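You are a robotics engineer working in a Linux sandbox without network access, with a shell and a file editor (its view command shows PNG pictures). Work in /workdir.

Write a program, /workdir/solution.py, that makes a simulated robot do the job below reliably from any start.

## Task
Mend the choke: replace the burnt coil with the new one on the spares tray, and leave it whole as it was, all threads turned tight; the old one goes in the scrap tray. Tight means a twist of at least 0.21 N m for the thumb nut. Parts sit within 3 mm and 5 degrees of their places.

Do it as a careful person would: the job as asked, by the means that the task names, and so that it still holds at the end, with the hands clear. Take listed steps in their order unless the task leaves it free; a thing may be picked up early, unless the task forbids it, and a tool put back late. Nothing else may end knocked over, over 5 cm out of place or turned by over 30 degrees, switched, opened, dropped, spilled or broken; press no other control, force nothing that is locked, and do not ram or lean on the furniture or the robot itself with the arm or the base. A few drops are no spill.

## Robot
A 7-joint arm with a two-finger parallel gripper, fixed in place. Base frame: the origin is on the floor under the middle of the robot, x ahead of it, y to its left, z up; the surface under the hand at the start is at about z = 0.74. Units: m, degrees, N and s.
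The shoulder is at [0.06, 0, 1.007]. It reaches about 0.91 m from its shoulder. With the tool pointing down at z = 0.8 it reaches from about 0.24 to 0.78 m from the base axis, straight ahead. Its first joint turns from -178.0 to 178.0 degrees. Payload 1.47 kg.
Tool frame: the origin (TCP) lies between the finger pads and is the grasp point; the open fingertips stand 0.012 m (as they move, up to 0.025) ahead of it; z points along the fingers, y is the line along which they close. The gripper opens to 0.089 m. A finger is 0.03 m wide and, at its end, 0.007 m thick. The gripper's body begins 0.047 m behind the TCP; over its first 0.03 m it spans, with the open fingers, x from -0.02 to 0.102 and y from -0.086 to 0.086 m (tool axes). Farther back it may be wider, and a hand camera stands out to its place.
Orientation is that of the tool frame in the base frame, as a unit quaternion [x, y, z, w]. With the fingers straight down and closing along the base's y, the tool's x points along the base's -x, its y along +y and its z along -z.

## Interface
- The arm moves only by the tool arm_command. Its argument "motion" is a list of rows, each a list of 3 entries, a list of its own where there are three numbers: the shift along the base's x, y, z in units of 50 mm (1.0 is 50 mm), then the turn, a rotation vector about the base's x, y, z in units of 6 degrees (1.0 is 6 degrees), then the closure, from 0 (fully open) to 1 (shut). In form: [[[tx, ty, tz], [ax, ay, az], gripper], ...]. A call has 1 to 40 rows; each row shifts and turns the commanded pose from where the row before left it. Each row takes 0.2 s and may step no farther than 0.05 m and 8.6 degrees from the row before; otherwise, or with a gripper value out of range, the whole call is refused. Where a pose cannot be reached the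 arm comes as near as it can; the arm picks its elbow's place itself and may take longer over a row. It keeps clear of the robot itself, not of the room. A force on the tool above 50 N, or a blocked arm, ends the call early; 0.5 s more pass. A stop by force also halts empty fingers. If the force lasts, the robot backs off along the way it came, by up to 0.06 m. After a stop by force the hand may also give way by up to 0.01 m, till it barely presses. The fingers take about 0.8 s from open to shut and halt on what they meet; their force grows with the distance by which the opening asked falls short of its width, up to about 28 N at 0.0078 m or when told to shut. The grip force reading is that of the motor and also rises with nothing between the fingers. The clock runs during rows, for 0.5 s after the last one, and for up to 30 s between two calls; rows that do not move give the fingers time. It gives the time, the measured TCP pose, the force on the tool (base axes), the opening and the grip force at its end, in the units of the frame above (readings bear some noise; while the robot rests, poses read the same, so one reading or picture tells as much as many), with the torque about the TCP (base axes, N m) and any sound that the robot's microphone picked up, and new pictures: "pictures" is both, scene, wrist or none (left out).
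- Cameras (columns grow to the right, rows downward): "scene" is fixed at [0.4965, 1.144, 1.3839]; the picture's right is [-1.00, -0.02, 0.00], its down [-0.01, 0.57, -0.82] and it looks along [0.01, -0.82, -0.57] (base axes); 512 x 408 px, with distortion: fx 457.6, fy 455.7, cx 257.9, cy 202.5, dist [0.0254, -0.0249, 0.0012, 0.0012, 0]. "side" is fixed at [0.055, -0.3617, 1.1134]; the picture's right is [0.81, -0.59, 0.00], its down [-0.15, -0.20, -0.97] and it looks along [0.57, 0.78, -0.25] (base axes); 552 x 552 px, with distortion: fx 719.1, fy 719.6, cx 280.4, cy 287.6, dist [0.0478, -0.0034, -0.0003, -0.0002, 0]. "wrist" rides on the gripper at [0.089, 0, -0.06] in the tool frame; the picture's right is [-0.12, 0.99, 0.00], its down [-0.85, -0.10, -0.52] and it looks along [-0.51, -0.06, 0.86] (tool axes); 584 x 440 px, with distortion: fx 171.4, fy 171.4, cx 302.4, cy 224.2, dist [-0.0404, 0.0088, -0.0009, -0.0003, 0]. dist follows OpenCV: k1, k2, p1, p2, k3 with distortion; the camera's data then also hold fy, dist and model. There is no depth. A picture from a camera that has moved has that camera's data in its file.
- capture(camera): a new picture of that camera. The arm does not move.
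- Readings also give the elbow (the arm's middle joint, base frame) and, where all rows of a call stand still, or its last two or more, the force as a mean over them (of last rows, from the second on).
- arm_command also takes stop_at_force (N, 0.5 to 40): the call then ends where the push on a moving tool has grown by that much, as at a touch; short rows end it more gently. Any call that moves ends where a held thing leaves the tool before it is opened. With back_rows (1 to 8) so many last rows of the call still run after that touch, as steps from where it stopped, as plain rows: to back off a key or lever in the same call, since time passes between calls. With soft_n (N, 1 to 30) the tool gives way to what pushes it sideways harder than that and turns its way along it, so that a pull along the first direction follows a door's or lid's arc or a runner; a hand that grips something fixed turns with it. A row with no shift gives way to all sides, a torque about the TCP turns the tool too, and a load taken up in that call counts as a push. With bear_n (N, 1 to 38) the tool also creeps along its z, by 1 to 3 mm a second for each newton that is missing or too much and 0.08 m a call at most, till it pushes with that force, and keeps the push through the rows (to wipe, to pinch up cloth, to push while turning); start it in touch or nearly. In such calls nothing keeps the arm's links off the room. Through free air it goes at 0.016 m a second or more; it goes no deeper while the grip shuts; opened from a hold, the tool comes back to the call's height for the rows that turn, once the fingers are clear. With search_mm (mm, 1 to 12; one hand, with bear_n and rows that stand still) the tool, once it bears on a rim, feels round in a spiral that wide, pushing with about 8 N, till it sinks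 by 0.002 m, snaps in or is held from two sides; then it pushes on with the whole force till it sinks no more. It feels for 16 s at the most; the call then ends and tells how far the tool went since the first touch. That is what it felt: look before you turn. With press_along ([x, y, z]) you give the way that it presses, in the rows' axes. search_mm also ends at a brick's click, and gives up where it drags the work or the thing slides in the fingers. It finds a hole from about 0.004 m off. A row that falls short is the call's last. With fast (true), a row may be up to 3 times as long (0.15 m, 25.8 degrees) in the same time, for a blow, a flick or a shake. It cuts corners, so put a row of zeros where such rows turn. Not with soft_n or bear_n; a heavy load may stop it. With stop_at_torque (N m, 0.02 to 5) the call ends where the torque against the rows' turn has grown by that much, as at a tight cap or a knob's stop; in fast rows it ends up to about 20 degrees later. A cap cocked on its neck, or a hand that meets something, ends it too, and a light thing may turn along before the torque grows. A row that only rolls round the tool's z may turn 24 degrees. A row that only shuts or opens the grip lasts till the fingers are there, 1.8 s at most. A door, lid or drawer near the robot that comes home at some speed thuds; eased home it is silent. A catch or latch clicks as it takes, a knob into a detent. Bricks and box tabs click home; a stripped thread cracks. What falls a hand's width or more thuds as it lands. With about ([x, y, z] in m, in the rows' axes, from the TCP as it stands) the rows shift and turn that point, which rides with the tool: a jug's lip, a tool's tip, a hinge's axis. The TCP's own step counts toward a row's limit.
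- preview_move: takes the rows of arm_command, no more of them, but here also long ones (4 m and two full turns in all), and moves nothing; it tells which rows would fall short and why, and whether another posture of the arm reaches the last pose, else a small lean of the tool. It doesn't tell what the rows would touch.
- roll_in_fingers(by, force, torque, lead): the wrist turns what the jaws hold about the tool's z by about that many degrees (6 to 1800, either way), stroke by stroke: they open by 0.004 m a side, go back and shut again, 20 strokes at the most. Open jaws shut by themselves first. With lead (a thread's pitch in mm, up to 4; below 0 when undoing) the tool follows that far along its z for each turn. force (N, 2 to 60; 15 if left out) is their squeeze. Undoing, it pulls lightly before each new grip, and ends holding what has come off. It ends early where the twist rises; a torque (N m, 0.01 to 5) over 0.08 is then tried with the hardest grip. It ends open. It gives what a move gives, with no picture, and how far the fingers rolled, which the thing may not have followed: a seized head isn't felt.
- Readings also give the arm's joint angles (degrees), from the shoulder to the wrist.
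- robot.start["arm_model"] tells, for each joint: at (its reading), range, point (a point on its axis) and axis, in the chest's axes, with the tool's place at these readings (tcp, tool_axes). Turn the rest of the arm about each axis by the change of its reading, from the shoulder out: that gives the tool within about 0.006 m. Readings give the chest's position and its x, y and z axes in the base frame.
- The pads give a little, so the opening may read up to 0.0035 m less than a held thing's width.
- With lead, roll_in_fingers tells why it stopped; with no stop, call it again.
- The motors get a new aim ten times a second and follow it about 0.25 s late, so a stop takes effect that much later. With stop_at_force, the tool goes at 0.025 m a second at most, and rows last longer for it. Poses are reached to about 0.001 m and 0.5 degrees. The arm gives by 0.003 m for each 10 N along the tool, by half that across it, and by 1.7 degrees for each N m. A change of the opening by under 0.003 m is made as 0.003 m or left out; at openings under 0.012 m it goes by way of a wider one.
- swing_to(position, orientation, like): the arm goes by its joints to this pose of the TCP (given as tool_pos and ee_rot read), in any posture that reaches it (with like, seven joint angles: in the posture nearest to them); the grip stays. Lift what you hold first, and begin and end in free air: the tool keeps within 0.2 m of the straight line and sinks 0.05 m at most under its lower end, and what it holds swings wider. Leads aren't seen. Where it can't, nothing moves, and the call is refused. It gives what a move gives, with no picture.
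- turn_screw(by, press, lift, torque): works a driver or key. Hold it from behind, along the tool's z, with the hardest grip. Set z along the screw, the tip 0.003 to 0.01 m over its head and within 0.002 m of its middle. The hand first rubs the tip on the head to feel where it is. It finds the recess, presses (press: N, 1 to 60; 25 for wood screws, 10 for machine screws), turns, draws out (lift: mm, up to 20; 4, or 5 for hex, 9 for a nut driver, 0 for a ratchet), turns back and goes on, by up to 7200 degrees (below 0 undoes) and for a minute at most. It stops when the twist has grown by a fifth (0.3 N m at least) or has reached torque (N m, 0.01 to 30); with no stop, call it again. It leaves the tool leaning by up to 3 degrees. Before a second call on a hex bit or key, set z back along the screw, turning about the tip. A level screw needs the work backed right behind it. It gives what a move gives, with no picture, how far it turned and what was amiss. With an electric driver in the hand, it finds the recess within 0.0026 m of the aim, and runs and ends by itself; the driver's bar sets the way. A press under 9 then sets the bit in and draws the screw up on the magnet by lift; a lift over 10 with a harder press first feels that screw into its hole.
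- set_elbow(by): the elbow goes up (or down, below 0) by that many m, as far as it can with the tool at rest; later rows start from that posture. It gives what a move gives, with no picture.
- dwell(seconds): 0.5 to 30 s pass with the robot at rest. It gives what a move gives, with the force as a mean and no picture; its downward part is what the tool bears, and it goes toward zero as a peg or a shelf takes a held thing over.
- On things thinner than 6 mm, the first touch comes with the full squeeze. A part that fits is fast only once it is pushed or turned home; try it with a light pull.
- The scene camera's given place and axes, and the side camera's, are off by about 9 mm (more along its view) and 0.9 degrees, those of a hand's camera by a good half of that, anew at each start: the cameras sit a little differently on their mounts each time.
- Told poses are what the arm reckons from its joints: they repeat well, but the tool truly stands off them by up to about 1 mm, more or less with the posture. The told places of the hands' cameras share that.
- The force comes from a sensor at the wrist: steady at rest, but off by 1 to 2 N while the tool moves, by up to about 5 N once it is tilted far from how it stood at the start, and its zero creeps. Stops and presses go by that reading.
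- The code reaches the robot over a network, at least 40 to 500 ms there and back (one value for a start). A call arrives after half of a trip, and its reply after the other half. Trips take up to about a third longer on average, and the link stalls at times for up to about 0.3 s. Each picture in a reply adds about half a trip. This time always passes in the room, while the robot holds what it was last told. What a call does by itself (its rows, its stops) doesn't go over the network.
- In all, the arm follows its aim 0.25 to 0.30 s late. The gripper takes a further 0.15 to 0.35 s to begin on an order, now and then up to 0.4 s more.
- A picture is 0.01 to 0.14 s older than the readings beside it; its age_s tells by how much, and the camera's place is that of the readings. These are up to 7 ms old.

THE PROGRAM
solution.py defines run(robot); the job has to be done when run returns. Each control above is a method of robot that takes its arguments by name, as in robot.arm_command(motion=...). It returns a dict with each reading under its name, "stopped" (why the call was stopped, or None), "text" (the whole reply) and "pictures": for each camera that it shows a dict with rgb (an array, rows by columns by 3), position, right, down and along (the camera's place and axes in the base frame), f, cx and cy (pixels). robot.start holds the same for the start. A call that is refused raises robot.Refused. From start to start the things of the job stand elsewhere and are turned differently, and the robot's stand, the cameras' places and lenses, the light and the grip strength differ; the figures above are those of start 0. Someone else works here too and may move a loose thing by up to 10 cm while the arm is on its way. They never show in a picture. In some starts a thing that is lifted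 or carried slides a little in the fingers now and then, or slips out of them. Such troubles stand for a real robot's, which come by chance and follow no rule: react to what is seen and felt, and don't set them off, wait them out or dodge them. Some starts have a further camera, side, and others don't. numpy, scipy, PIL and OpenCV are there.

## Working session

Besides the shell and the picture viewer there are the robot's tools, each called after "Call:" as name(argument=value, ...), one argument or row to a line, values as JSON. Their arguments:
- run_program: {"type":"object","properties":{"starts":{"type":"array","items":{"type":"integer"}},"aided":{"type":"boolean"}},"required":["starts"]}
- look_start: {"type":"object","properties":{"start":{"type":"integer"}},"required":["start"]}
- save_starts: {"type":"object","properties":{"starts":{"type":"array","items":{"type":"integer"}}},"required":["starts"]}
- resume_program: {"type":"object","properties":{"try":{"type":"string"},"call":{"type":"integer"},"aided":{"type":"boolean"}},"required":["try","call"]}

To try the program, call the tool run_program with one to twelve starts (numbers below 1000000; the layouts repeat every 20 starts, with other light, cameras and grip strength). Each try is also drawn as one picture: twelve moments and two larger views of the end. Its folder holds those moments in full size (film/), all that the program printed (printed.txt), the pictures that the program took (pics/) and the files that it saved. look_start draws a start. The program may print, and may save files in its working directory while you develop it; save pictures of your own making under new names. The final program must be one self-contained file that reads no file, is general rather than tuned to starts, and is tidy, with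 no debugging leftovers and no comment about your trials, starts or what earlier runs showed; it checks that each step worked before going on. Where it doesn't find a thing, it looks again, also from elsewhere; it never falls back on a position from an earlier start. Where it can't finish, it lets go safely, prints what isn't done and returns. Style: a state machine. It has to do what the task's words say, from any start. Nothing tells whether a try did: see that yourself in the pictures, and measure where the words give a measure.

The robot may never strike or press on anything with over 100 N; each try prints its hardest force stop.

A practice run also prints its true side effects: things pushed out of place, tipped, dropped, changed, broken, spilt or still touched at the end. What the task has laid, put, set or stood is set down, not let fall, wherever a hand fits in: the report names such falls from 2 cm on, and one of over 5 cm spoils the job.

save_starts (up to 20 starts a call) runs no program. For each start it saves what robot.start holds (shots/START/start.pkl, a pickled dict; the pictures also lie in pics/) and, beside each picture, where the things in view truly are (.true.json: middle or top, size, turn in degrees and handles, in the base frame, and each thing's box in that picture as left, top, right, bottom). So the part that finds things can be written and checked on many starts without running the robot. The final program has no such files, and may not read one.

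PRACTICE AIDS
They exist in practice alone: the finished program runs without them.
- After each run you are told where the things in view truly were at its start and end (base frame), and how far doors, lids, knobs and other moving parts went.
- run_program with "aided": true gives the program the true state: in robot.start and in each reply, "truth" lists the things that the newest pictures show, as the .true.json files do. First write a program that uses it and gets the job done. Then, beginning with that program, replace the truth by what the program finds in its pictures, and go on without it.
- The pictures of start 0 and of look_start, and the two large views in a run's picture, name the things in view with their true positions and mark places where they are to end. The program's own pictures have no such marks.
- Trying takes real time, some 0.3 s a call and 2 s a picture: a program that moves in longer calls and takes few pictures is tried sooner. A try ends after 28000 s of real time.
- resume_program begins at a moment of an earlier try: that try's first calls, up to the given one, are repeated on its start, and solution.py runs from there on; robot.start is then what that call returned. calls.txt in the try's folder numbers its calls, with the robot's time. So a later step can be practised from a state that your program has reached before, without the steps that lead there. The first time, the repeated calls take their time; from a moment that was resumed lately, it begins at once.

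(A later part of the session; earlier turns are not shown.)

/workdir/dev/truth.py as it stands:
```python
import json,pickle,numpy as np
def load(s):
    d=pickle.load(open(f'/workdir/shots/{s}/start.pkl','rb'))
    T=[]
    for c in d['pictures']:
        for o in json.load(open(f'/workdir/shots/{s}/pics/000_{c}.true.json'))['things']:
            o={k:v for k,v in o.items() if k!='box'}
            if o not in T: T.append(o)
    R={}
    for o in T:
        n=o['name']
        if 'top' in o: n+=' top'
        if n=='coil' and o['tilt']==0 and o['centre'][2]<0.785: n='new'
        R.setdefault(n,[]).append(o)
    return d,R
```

View /workdir/view/scene0.png

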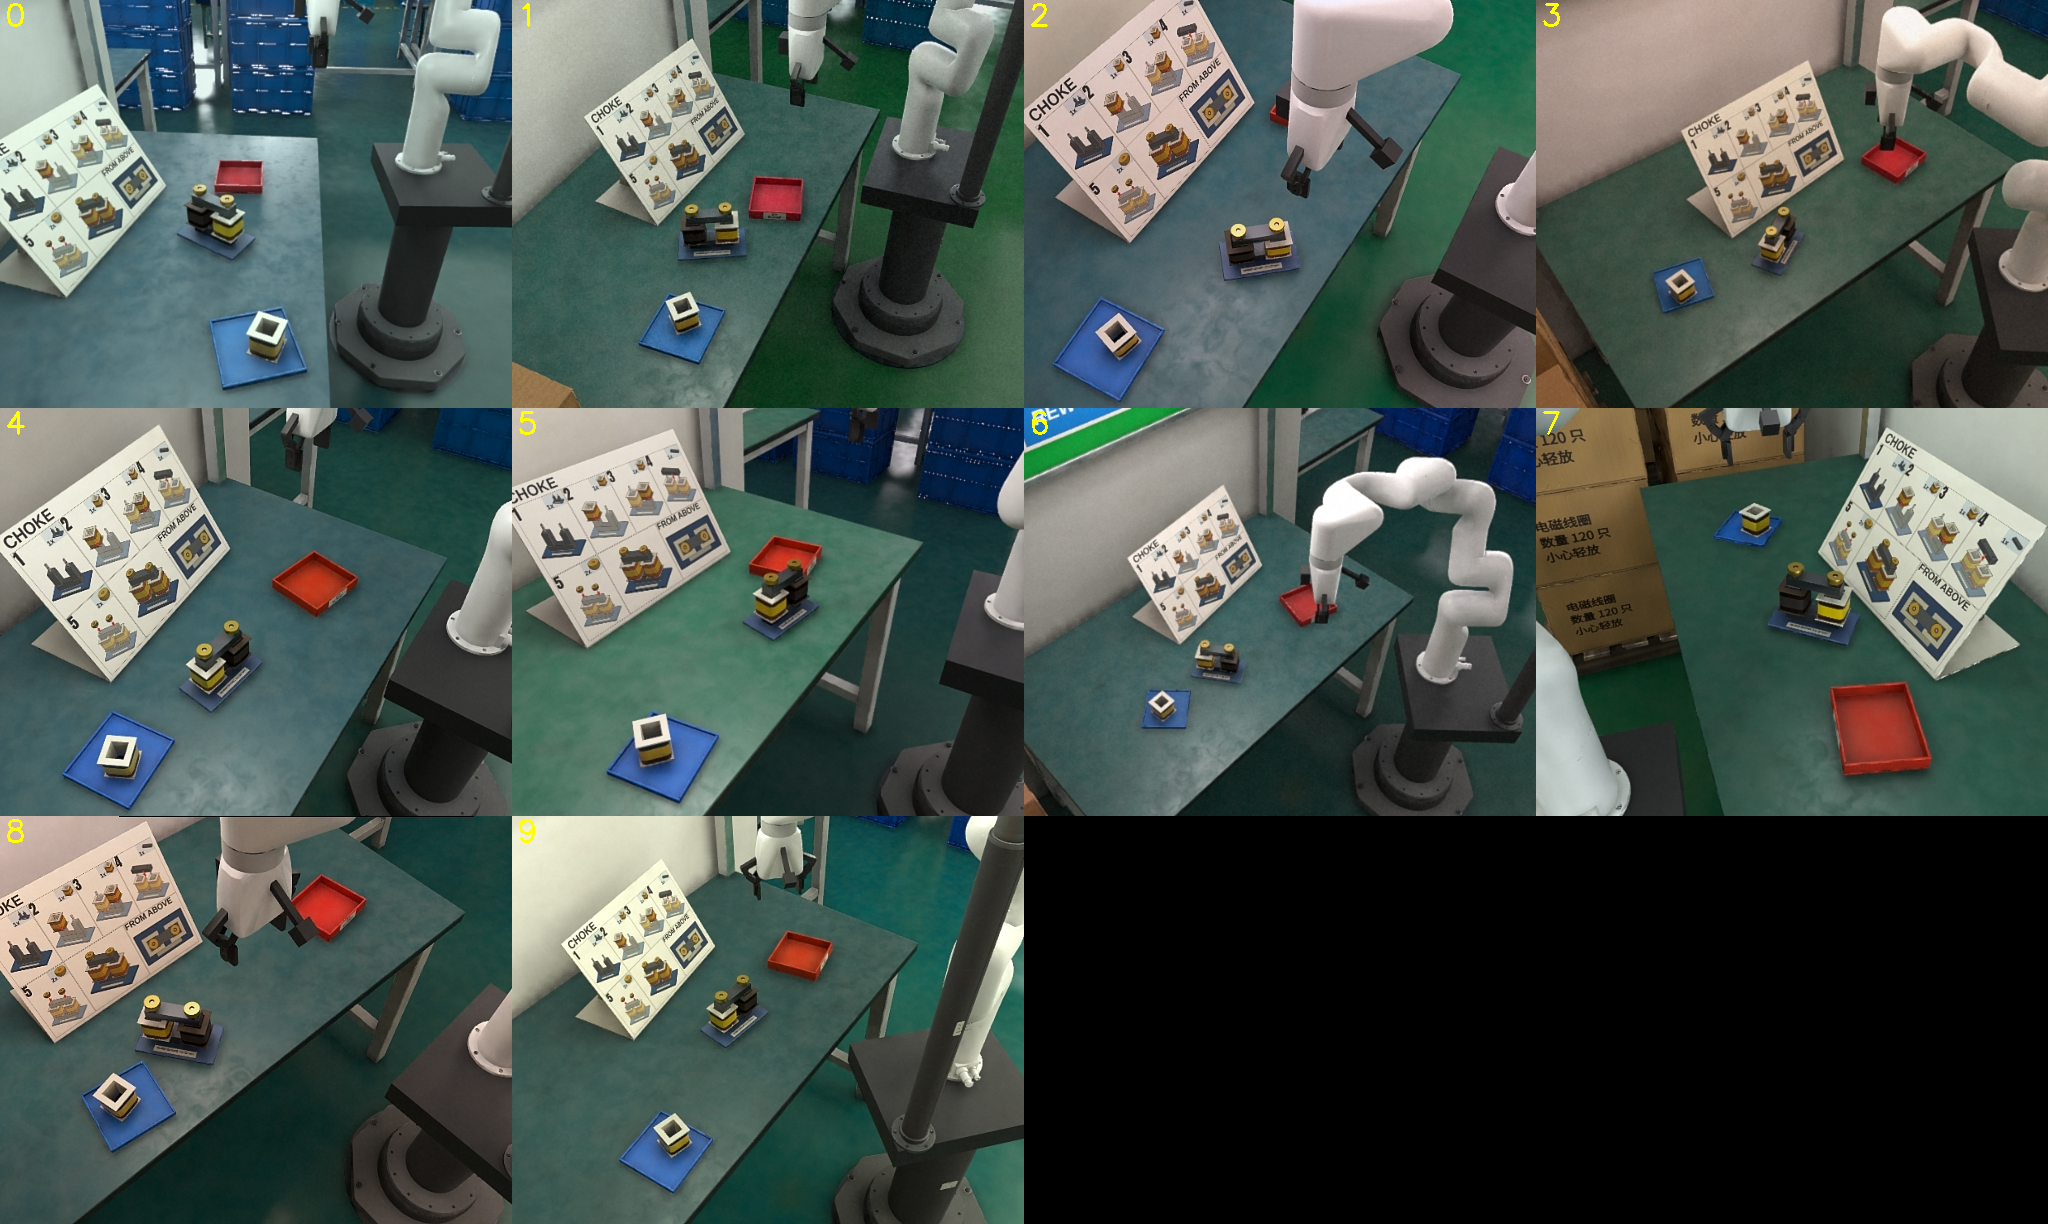

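View /workdir/view/scene1.png

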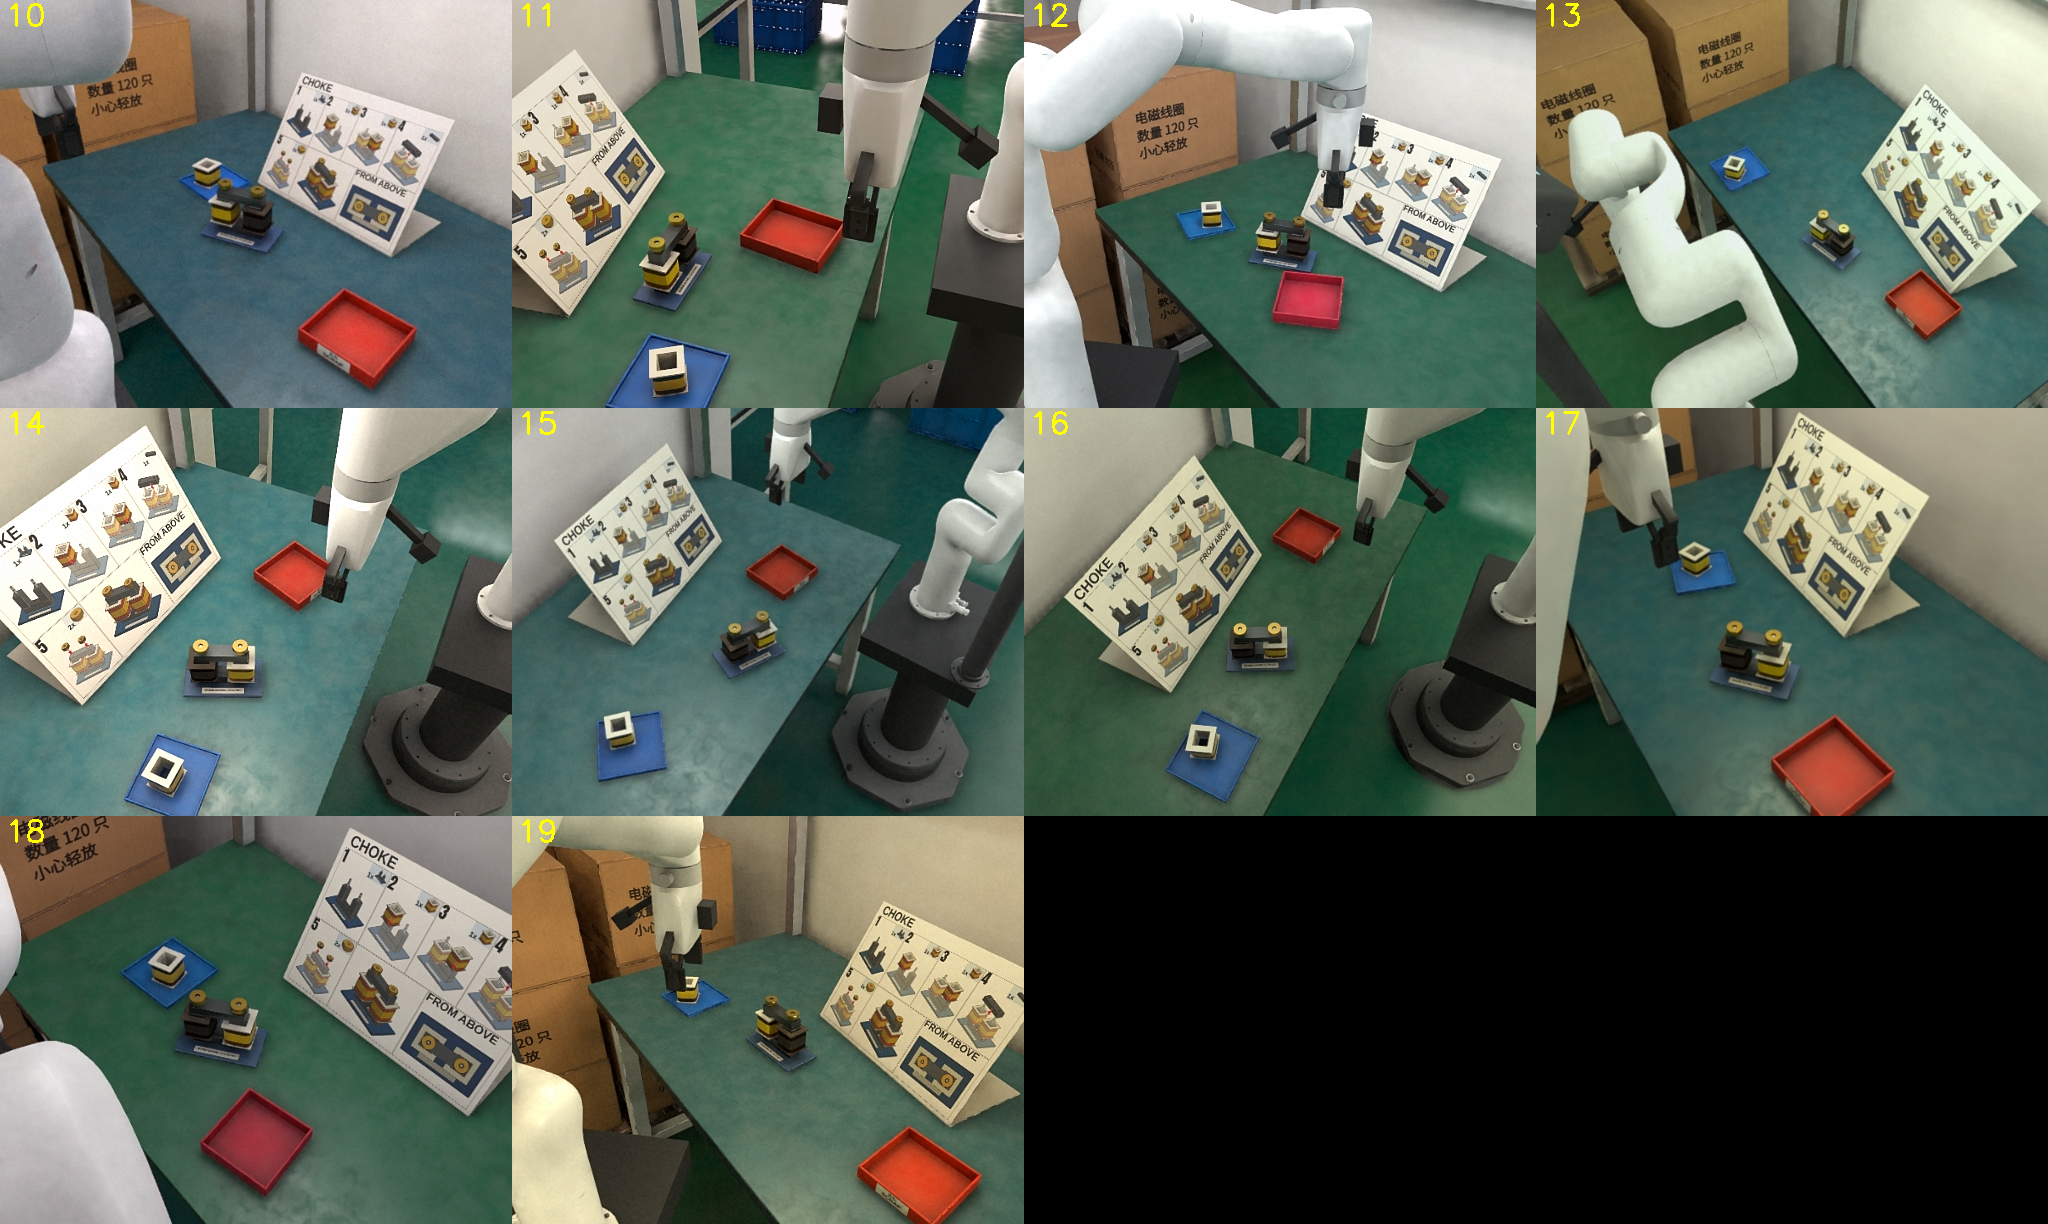

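View /workdir/view/wrist1.png

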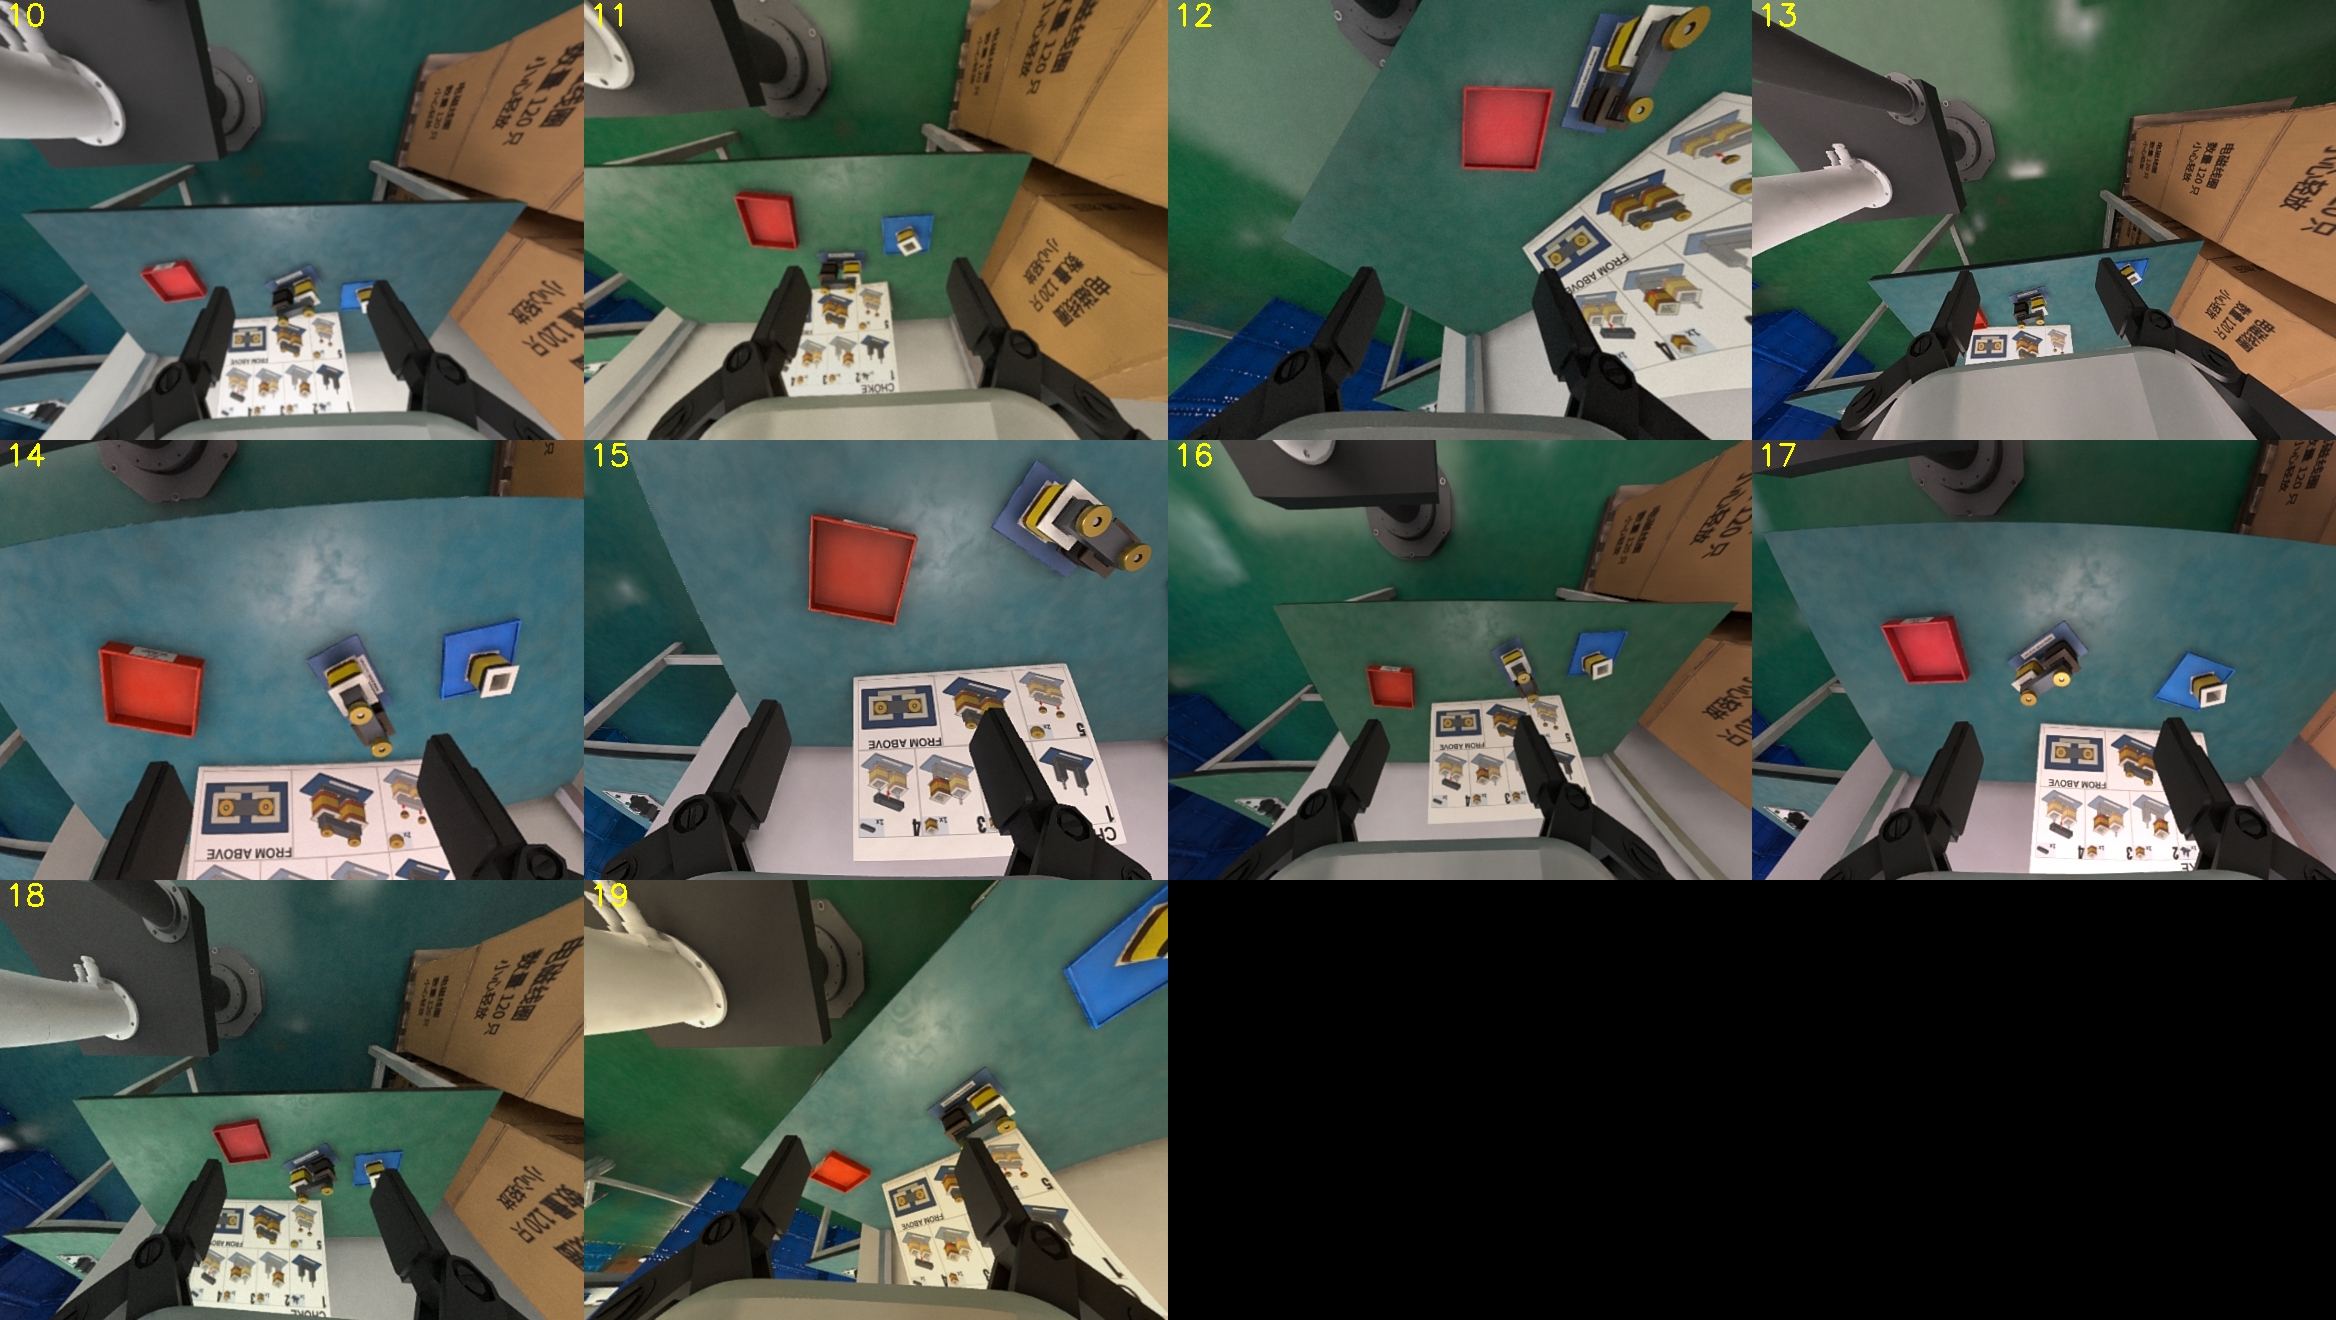

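```bash
cd /workdir; python3 -c "
import sys;sys.path.insert(0,'dev')
from truth import *
from scipy.spatial.transform import Rotation as Ro
np.set_printoptions(precision=3,suppress=True,linewidth=200)
for s in range(20):
    d,R=load(s)
    w=d['pictures']['wrist']; M=Ro.from_quat(d['ee_rot']).as_matrix()
    print(s,M.T@(w['position']-d['tool_pos']),M.T@w['along'],M.T@w['right'],w['f'],w['cx'],w['cy'],w['dist'],w['model'],d['joint angles'],d['chest position'],R['choke core'][0]['size'][0])
"
```

```text
0 [ 0.09 -0.   -0.06] [-0.513 -0.061  0.857] [-0.12   0.993 -0.001] 171.4 302.4 224.2 [-0.04   0.009 -0.001 -0.     0.   ] radial [72.8, -27.6, -35.2, 116.2, -15.5, 87.2, -138.3] [-0.0001, 0.0002, 1.0069] 0.158
1 [ 0.093 -0.004 -0.058] [-0.458  0.037  0.888] [-0.06   0.996 -0.072] 213.2 296.0 223.4 [-0.088  0.041  0.    -0.001  0.   ] radial [52.5, -13.7, 1.0, 114.4, 0.2, 79.2, -126.5] [-0.0, 0.0001, 1.007] 0.16
2 [ 0.094 -0.006 -0.064] [-0.547 -0.055  0.835] [0.003 0.998 0.068] 208.3 300.9 211.0 [-0.024 -0.001 -0.     0.001  0.   ] radial [44.9, -1.4, 2.4, 101.6, 0.1, 79.8, -132.6] [-0.0, 0.0001, 1.007] 0.144
3 [ 0.087  0.004 -0.062] [-0.545  0.069  0.836] [ 0.115  0.993 -0.007] 172.4 293.7 218.4 [-0.088  0.02   0.001 -0.001  0.   ] radial [-100.8, -44.1, 57.0, 120.6, 35.7, 87.7, 125.4] [-0.0001, -0.0, 1.0071] 0.145
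4 [ 0.088  0.001 -0.063] [-0.53   0.04   0.847] [0.093 0.996 0.011] 186.1 293.6 221.5 [-0.046  0.022 -0.001 -0.001  0.   ] radial [88.5, -35.7, -55.1, 113.5, -28.6, 89.0, -140.1] [-0.0, -0.0001, 1.007] 0.152
5 [ 0.095  0.006 -0.063] [-0.582 -0.061  0.811] [-0.113  0.994 -0.006] 200.7 292.7 224.4 [-0.048  0.029 -0.002  0.     0.   ] radial [-40.1, -16.3, 25.2, 119.5, 7.1, 75.4, 162.4] [0.0001, -0.0001, 1.007] 0.152
6 [ 0.091  0.004 -0.062] [-0.537  0.042  0.843] [-0.063  0.994 -0.09 ] 183.4 290.7 221.3 [-0.099  0.025 -0.002 -0.001  0.   ] radial [88.9, -32.3, -54.6, 107.3, -25.9, 92.5, -142.2] [0.0001, -0.0001, 1.0069] 0.152
7 [ 0.089 -0.005 -0.059] [-0.522 -0.004  0.853] [-0.015  1.    -0.005] 174.5 309.5 223.1 [-0.064  0.017 -0.     0.     0.   ] radial [-57.6, 1.9, 14.3, 100.5, -0.5, 77.7, 136.8] [0.0001, 0.0001, 1.0071] 0.16
8 [ 0.087  0.006 -0.062] [-0.491 -0.016  0.871] [0.036 0.999 0.038] 177.9 297.9 223.0 [-0.041  0.011  0.001  0.001  0.   ] radial [44.2, 2.1, 1.5, 98.9, -0.1, 78.9, -134.3] [0.0001, 0.0, 1.0071] 0.161
9 [ 0.087  0.003 -0.061] [-0.559 -0.036  0.828] [0.06  0.995 0.084] 174.3 291.3 221.0 [-0.026  0.014 -0.002 -0.001  0.   ] radial [40.8, 1.9, 1.8, 105.5, -0.1, 72.7, -137.4] [-0.0, 0.0001, 1.0071] 0.157
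10 [ 0.094 -0.003 -0.06 ] [-0.494 -0.003  0.869] [-0.029  1.    -0.013] 177.5 288.5 222.5 [-0.055  0.019  0.002 -0.001  0.   ] radial [69.3, -18.0, -0.9, 121.8, -0.3, 76.3, -111.4] [0.0, -0.0, 1.007] 0.152
11 [ 0.093  0.004 -0.063] [-0.554  0.004  0.832] [-0.049  0.998 -0.037] 180.4 292.9 211.8 [-0.063  0.015  0.     0.001  0.   ] radial [65.3, -0.2, 0.7, 103.0, 0.0, 77.3, -114.1] [0.0, -0.0, 1.007] 0.139
12 [ 0.087  0.003 -0.061] [-0.521 -0.018  0.854] [-0.006  1.     0.017] 195.8 294.8 211.7 [-0.058  0.027  0.    -0.001  0.   ] radial [38.2, 1.4, 2.1, 100.3, -0.1, 78.4, -139.7] [0.0, 0.0, 1.007] 0.147
13 [ 0.09  -0.003 -0.062] [-0.47   0.034  0.882] [-0.059  0.996 -0.07 ] 162.9 282.7 223.1 [-0.048  0.013  0.    -0.001  0.   ] radial [86.9, -12.6, 0.4, 109.2, 0.1, 83.5, -92.6] [-0.0001, -0.0, 1.007] 0.144
14 [ 0.09  -0.005 -0.063] [-0.477  0.023  0.878] [-0.066  0.996 -0.062] 280.2 300.6 209.5 [-0.077 -0.    -0.001 -0.001  0.   ] radial [48.3, -5.3, 1.6, 108.8, 0.1, 76.5, -130.1] [-0.0, -0.0001, 1.0071] 0.149
15 [ 0.094 -0.002 -0.063] [-0.575  0.02   0.818] [0.052 0.999 0.012] 232.3 295.0 216.5 [-0.036 -0.003 -0.003  0.001  0.   ] radial [68.8, -17.5, -34.8, 115.6, -10.1, 79.1, -142.9] [0.0002, -0.0, 1.0069] 0.155
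16 [ 0.093  0.004 -0.059] [-0.484 -0.     0.875] [-0.037  0.999 -0.02 ] 165.8 292.6 220.6 [-0.067  0.017  0.001  0.     0.   ] radial [43.3, -12.6, -6.2, 108.9, -1.4, 83.6, -142.6] [-0.0001, -0.0, 1.0069] 0.154
17 [ 0.093 -0.002 -0.064] [-0.54  -0.03   0.841] [-0.039  0.999  0.01 ] 227.2 301.9 226.3 [-0.068  0.006  0.001  0.     0.   ] radial [46.6, -2.9, 1.4, 101.3, 0.0, 81.4, -131.9] [0.0002, 0.0, 1.0072] 0.146
18 [ 0.094 -0.006 -0.061] [-0.451 -0.035  0.892] [0.023 0.998 0.05 ] 181.3 283.3 217.1 [-0.092  0.023  0.002  0.001  0.   ] radial [78.2, -10.5, 0.3, 109.0, 0.0, 81.5, -101.7] [-0.0, -0.0001, 1.0072] 0.155
19 [ 0.091  0.001 -0.059] [-0.569 -0.04   0.822] [-0.023  0.999  0.032] 178.2 295.4 221.5 [-0.056  0.02  -0.001 -0.     0.   ] radial [76.7, -25.9, -0.5, 132.7, -0.3, 73.3, -103.7] [0.0, -0.0001, 1.007] 0.152
```

```bash
cd /workdir; cat > dev/base.py <<'E'
import numpy as np, pickle, time
from scipy.spatial.transform import Rotation as Rot
np.set_printoptions(precision=4,suppress=True,linewidth=200)
DOWN=np.diag([-1.,1,-1])
def rz(a): return Rot.from_euler('z',a,degrees=True).as_matrix()
def ry(a): return Rot.from_euler('y',a,degrees=True).as_matrix()
def rx(a): return Rot.from_euler('x',a,degrees=True).as_matrix()
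def down(yaw,tilt=0): return rz(yaw)@ry(-tilt)@DOWN
class A:
    def __init__(s,robot):
        s.r=robot; s.log=[]; s.take(robot.start,'start'); s.g=0. if robot.start['gripper_force']<5 else 1.
        if s.g==0: s.g=max(0,1-robot.start['grip_width']/.089)
    def take(s,o,tag,full=False):
        s.o=o; s.p=np.array(o['tool_pos']); s.R=Rot.from_quat(o['ee_rot']).as_matrix()
        if o.get('pictures'): s.log.append(dict(o,tag=tag))
        if full: print(tag,'\n',o['text'],[k for k in o])
        else: print(tag,'t',o['clock'],s.p,Rot.from_matrix(s.R@DOWN).as_euler('ZYX',degrees=True).round(2),'F',o['wrist_force'],'M',o['moment'],'w',o['grip_width'],o['gripper_force'],o['joint angles'],o['stopped'])
        return o
    def rows(s,p,R=None,g=None,step=.04,rot=8.,hold=0):
        R=s.R if R is None else R
        if g is not None: s.g=g
        d=np.array(p)-s.p; w=np.degrees(Rot.from_matrix(R@s.R.T).as_rotvec())
        n=int(max(1,np.ceil(np.linalg.norm(d)/step),np.ceil(np.linalg.norm(w)/rot)))
        return [[(d/n/.05).tolist(),(w/n/6).tolist(),s.g]]*n+[[[0,0,0],[0,0,0],s.g]]*hold
    def go(s,p,R=None,g=None,step=.04,rot=8.,hold=0,tag='go',full=False,**k):
        rows=s.rows(p,R,g,step,rot,hold)
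        while len(rows)>40:
            s.r.arm_command(motion=rows[:40]); rows=rows[40:]
        o=s.take(s.r.arm_command(motion=rows,**k),tag,full)
        print('     err mm',(s.p-p)*1000)
        return o
    def grip(s,g,n=1,tag='grip',full=False,**k):
        s.g=g
        return s.take(s.r.arm_command(motion=[[[0,0,0],[0,0,0],g]]*n,**k),tag,full)
    def save(s): pickle.dump(s.log,open('log.pkl','wb'))
def things(o,name): 
    t=o['truth']
    t=t['things'] if isinstance(t,dict) and 'things' in t else t
    return [x for x in t if x['name']==name and 'centre' in x]
E
cat > dev/e1.py <<'E'
def run(robot):
    a=A(robot)
    try:
        print(robot.start['truth'])
        core=things(robot.start,'choke core')[0]
        c=np.array(core['centre']); yaw=core['yaw']
        nuts=things(robot.start,'thumb nut')
        top=np.array([c[0],c[1],nuts[0]['foot_top_z'][1]])
        a.go(top+[0,-.05,.15],down(0,20),tag='leaf',pictures='both',hold=2)
        for y in (0,-33,-78,-123,-168,-213,-260,-303):
            a.go(top+[0,0,.035]+rz(y)@[.03,0,0],down(y),tag=f'look{y}',pictures='wrist',hold=2)
        n=np.array(nuts[0]['centre'])
        a.go(n+[0,0,.04],down(-200),tag='over')
        a.go(n+[0,0,.04],down(-123),g=.45,tag='over',pictures='wrist',hold=2)
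        a.go(n+[0,0,.020],down(-123),step=.01,tag='at',pictures='both',stop_at_force=5,full=True)
        a.take(robot.capture(camera='side') | {k:v for k,v in a.o.items() if k!='pictures'},'side')
        a.grip(1,tag='shut',pictures='both',full=True)
        print(robot.capture(camera='side').keys())
        print(robot.preview_move(motion=[[[10,0,0],[0,0,0],1]]))
    finally: a.save()
E
cat dev/base.py dev/e1.py > solution.py
```

```text
(no output)
```

Call:
run_program(
  starts=[0],
  aided=true,
)

```text
start 0: the program ran to its end; ended at 30 s after 16 calls; force stops 0; side effects: ck nut1 is still touched; picture: runs/002_start0/film.png
truly, at the start (base frame, m): choke core middle [0.608, 0.352, 0.799], turned -33.0 degrees; coil middle [0.577, 0.372, 0.797], turned -33.0 degrees; coil middle [0.493, 0.652, 0.77], turned 68.0 degrees; yoke bar middle [0.608, 0.352, 0.836], turned -33.0 degrees; thumb nut middle [0.577, 0.372, 0.854], turned -33.0 degrees; thumb nut middle [0.639, 0.332, 0.854], turned -33.0 degrees; burnt coil middle [0.639, 0.331, 0.797], turned -33.0 degrees; scrap tray top [0.566, 0.101, 0.744], turned -90.0 degrees; scrap tray middle [0.566, 0.101, 0.753], turned -90.0 degrees
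truly, at the end (base frame, m): choke core middle [0.608, 0.352, 0.799], turned -33.0 degrees; coil middle [0.577, 0.372, 0.797], turned -33.0 degrees; coil middle [0.493, 0.652, 0.77], turned 68.0 degrees; yoke bar middle [0.608, 0.352, 0.836], turned -33.0 degrees; thumb nut middle [0.577, 0.372, 0.854], turned -33.0 degrees; thumb nut middle [0.639, 0.332, 0.854], turned -33.0 degrees; burnt coil middle [0.639, 0.331, 0.797], turned -33.0 degrees; scrap tray top [0.566, 0.101, 0.744], turned -90.0 degrees; scrap tray middle [0.566, 0.101, 0.753], turned -90.0 degrees; spares tray middle [0.513, 0.649, 0.746], turned -75.0 degrees; leaflet middle [0.91, 0.314, 0.873], turned -106.0 degrees
, 0.1]
mean force: [1.28, -0.72, 0.23]
moment: [0.08, 0.21, 0.02]
grip_width: 0.0293
gripper_force: 27.8
joint angles: [69.5, 49.5, -51.9, 77.6, 39.0, 71.3, -41.6]
elbow: [0.184, 0.214, 1.1729]
joints allow a turn about the tool's z of: [220.0, -150.0]
chest position: [0.0, 0.0002, 1.0069]
chest axes: [[1.0, 0.0, -0.0001], [0.0, 1.0, 0.0], [0.0001, 0.0, 1.0]] ['stopped', 'text', 'clock', 'tool_pos', 'ee_rot', 'wrist_force', 'mean force', 'moment', 'grip_width', 'gripper_force', 'joint angles', 'elbow', "joints allow a turn about the tool's z of", 'chest position', 'chest axes', 'truth', 'pictures']
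dict_keys(['stopped', 'text', 'taken', 'truth', 'pictures'])
{'stopped': None, 'text': 'would fall short: row 1 (row 1: the arm is stretched; short by 0.405 m and 0.0 degrees; no clear posture reaches the last pose from here)', 'would fall short': 'row 1 (row 1: the arm is stretched; short by 0.405 m and 0.0 degrees; no clear posture reaches the last pose from here)', 'truth': [{'name': 'choke core', 'centre': [0.608, 0.352, 0.799], 'size': [0.158, 0.088, 0.118], 'yaw': -33.0, 'tilt': 0, 'foot_top_z': [0.74, 0.858]}, {'name': 'coil', 'centre': [0.577, 0.372, 0.797], 'size': [0.053, 0.053, 0.051], 'yaw': -33.0, 'tilt': 1, 'foot_top_z': [0.771, 0.823]}, {'name': 'coil', 'centre': [0.493, 0.652, 0.77], 'size': [0.053, 0.053, 0.051], 'yaw': 68.0, 'tilt': 0, 'foot_top_z': [0.745, 0.795]}, {'name': 'yoke bar', 'centre': [0.608, 0.352, 0.836], 'size': [0.101, 0.027, 0.019], 'yaw': -33.0, 'tilt': 0, 'foot_top_z': [0.827, 0.846]}, {'name': 'thumb nut', 'centre': [0.577, 0.372, 0.854], 'size': [0.029, 0.028, 0.016], 'yaw': -33.0, 'tilt': 0, 'foot_top_z': [0.846, 0.862]}, {'name': 'thumb nut', 'centre': [0.639, 0.332, 0.854], 'size': [0.029, 0.028, 0.016], 'yaw': -33.0, 'tilt': 0, 'foot_top_z': [0.846, 0.862]}, {'name': 'burnt coil', 'centre': [0.639, 0.331, 0.797], 'size': [0.053, 0.053, 0.051], 'yaw': -33.0, 'tilt': 1, 'foot_top_z': [0.771, 0.823]}, {'name': 'scrap tray', 'top': [0.566, 0.101, 0.744], 'size': [0.122, 0.112], 'yaw': -90.0}, {'name': 'scrap tray', 'centre': [0.566, 0.101, 0.753], 'size': [0.133, 0.124, 0.026], 'yaw': -90.0, 'tilt': 0, 'foot_top_z': [0.74, 0.766]}, {'name': 'spares tray', 'centre': [0.513, 0.649, 0.746], 'size': [0.139, 0.139, 0.01], 'yaw': -75.0, 'tilt': 0, 'foot_top_z': [0.74, 0.751]}, {'name': 'leaflet', 'centre': [0.91, 0.314, 0.873], 'size': [0.42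, 0.193, 0.265], 'yaw': -106.0, 'tilt': 0, 'foot_top_z': [0.74, 1.006]}], 'pictures': {}}
```

```bash
cd /workdir; ls runs/002_start0 runs/002_start0/pics; cut -c1-330 runs/002_start0/printed.txt | sed -n 2,48p; cat runs/002_start0/calls.txt | cut -c1-150 | head -5; python3 -c "
import pickle,cv2,numpy as np
L=pickle.load(open('runs/002_start0/log.pkl','rb'))
ims=[o['pictures']['wrist']['rgb'][...,::-1] for o in L if 'wrist' in o['pictures']][1:13]
cv2.imwrite('view/a.png',np.vstack([np.hstack(ims[i*3:i*3+3]) for i in range(4)]))
"
```

```text
runs/002_start0:
calls.txt
film
film.png
log.pkl
pics
printed.txt
solution.py

runs/002_start0/pics:
000_scene.json
000_scene.png
000_side.json
000_side.png
000_wrist.json
000_wrist.png
001_scene.json
001_scene.png
001_wrist.json
001_wrist.png
002_wrist.json
002_wrist.png
003_wrist.json
003_wrist.png
004_wrist.json
004_wrist.png
006_wrist.json
006_wrist.png
007_wrist.json
007_wrist.png
008_wrist.json
008_wrist.png
010_wrist.json
010_wrist.png
011_wrist.json
011_wrist.png
014_wrist.json
014_wrist.png
015_scene.json
015_scene.png
015_wrist.json
015_wrist.png
016_side.json
016_side.png
017_scene.json
017_scene.png
017_wrist.json
017_wrist.png
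018_side.json
018_side.png
[{'name': 'choke core', 'centre': [0.608, 0.352, 0.799], 'size': [0.158, 0.088, 0.118], 'yaw': -33.0, 'tilt': 0, 'foot_top_z': [0.74, 0.858]}, {'name': 'coil', 'centre': [0.577, 0.372, 0.797], 'size': [0.053, 0.053, 0.051], 'yaw': -33.0, 'tilt': 1, 'foot_top_z': [0.771, 0.823]}, {'name': 'coil', 'centre': [0.493, 0.652, 0.77], '
leaf t 2.4 [0.6085 0.3021 1.0117] [ -0.16 -19.92   0.26] F [-0.1, 0.0, 0.1] M [0.0, -0.01, -0.01] w 0.0888 0.1 [68.8, 21.4, -43.7, 94.7, 6.6, 51.9, -153.8] None
     err mm [ 0.5  0.1 -0.3]
look0 t 4.3 [0.6374 0.3522 0.8973] [ 0.   -0.11  0.  ] F [-0.1, 0.1, 0.3] M [-0.01, -0.01, -0.01] w 0.0888 0.1 [46.8, 50.1, -28.6, 59.2, 22.3, 75.5, -158.4] None
     err mm [-0.6  0.2  0.3]
look-33 t 6.3 [0.6333 0.3358 0.8966] [-32.88  -0.11   0.03] F [0.0, 0.2, 0.1] M [-0.02, 0.0, -0.01] w 0.0888 0.1 [51.1, 48.4, -35.7, 65.0, 26.9, 74.3, -129.3] None
     err mm [ 0.1399  0.1392 -0.4   ]
look-78 t 8.5 [0.6143 0.3224 0.8974] [-77.66   0.27  -0.22] F [0.2, -0.1, -0.1] M [0.03, 0.02, -0.01] w 0.0888 0.1 [58.4, 45.6, -44.1, 74.1, 31.6, 72.5, -88.5] None
     err mm [ 0.0626 -0.2556  0.4   ]
look-123 t 10.7 [0.591  0.3264 0.8969] [-123.28   -0.05    0.1 ] F [-0.1, 0.2, 0.1] M [-0.02, -0.01, 0.0] w 0.0888 0.0 [67.2, 45.4, -52.7, 80.4, 36.4, 72.1, -45.0] None
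     err mm [-0.6608 -0.4399 -0.1   ]
look-168 t 13.0 [0.5788 0.3457 0.8971] [-168.07    0.09    0.24] F [0.1, 0.1, -0.1] M [0.0, 0.01, 0.0] w 0.0888 0.1 [73.1, 49.8, -60.7, 79.8, 43.4, 75.2, -1.4] None
     err mm [ 0.1444 -0.0626  0.1   ]
look-213 t 15.2 [0.5832 0.3688 0.8964] [147.01   0.19  -0.17] F [0.1, -0.2, -0.1] M [0.03, 0.01, 0.0] w 0.0888 0.1 [73.1, 55.5, -64.8, 73.8, 49.3, 79.4, 44.1] None
     err mm [ 0.3601  0.4608 -0.6   ]
look-260 t 17.4 [0.6031 0.3811 0.8965] [100.14  -0.31  -0.19] F [0.0, -0.1, -0.1] M [0.01, -0.01, -0.01] w 0.0888 0.1 [68.4, 61.6, -67.7, 63.7, 55.0, 84.7, 91.7] None
     err mm [ 0.3094 -0.4442 -0.5   ]
look-303 t 19.7 [0.6236 0.3772 0.8976] [57.13  0.1   0.05] F [-0.1, 0.1, -0.1] M [0.0, -0.02, 0.0] w 0.0888 0.1 [62.9, 65.9, -70.4, 55.0, 59.3, 89.1, 135.4] None
     err mm [-0.7392  0.0399  0.6   ]
over t 22.9 [0.5769 0.372  0.8934] [159.85  -0.23   0.04] F [-0.2, 0.0, -0.1] M [0.02, -0.02, 0.0] w 0.0888 0.0 [73.7, 54.9, -63.9, 74.7, 48.6, 79.0, 31.8] None
     err mm [-0.1  0.  -0.6]
over t 25.9 [0.5773 0.3716 0.8946] [-123.03   -0.1    -0.05] F [0.2, 0.0, -0.2] M [0.0, 0.03, -0.01] w 0.0488 0.0 [69.1, 48.6, -52.8, 75.5, 38.5, 74.3, -41.2] None
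     err mm [ 0.3 -0.4  0.6]
at 
 clock: 27.4
tool_pos: [0.5772, 0.3716, 0.8738]
ee_rot: [0.879, 0.477, -0.001, 0.0]
wrist_force: [0.2, -0.1, 0.0]
moment: [0.01, 0.03, -0.01]
grip_width: 0.0488
gripper_force: 0.0
joint angles: [69.1, 49.7, -51.7, 77.1, 39.1, 71.8, -41.7]
elbow: [0.1862, 0.2142, 1.1719]
joints allow a turn about the tool's z of: [220.0, -150.0]
chest position: [-0.0001, 0.0002, 1.0069]
chest axes: [[1.0, 0.0, 0.0], [0.0, 1.0, 0.0], [0.0, 0.0, 1.0]] ['stopped', 'text', 'clock', 'tool_pos', 'ee_rot', 'wrist_force', 'moment', 'grip_width', 'gripper_force', 'joint angles', 'elbow', "joints allow a turn about the tool's z of", 'chest position', 'chest axes', 'truth', 'pictures']
     err mm [ 0.2 -0.4 -0.2]
side t 27.4 [0.5772 0.3716 0.8738] [-123.03   -0.1    -0.05] F [0.2, -0.1, 0.0] M [0.01, 0.03, -0.01] w 0.0488 0.0 [69.1, 49.7, -51.7, 77.1, 39.1, 71.8, -41.7] None
shut 
 clock: 29.3
tool_pos: [0.5773, 0.3717, 0.8744]
ee_rot: [0.879, 0.476, 0.002, 0.001]
wrist_force: [2.5, -1.9, 0.1]
mean force: [1.28, -0.72, 0.23]
moment: [0.08, 0.21, 0.02]
grip_width: 0.0293
gripper_force: 27.8
1 2.4 s arm_command
2 4.3 s arm_command
3 6.3 s arm_command
4 8.5 s arm_command
5 10.7 s arm_command
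```

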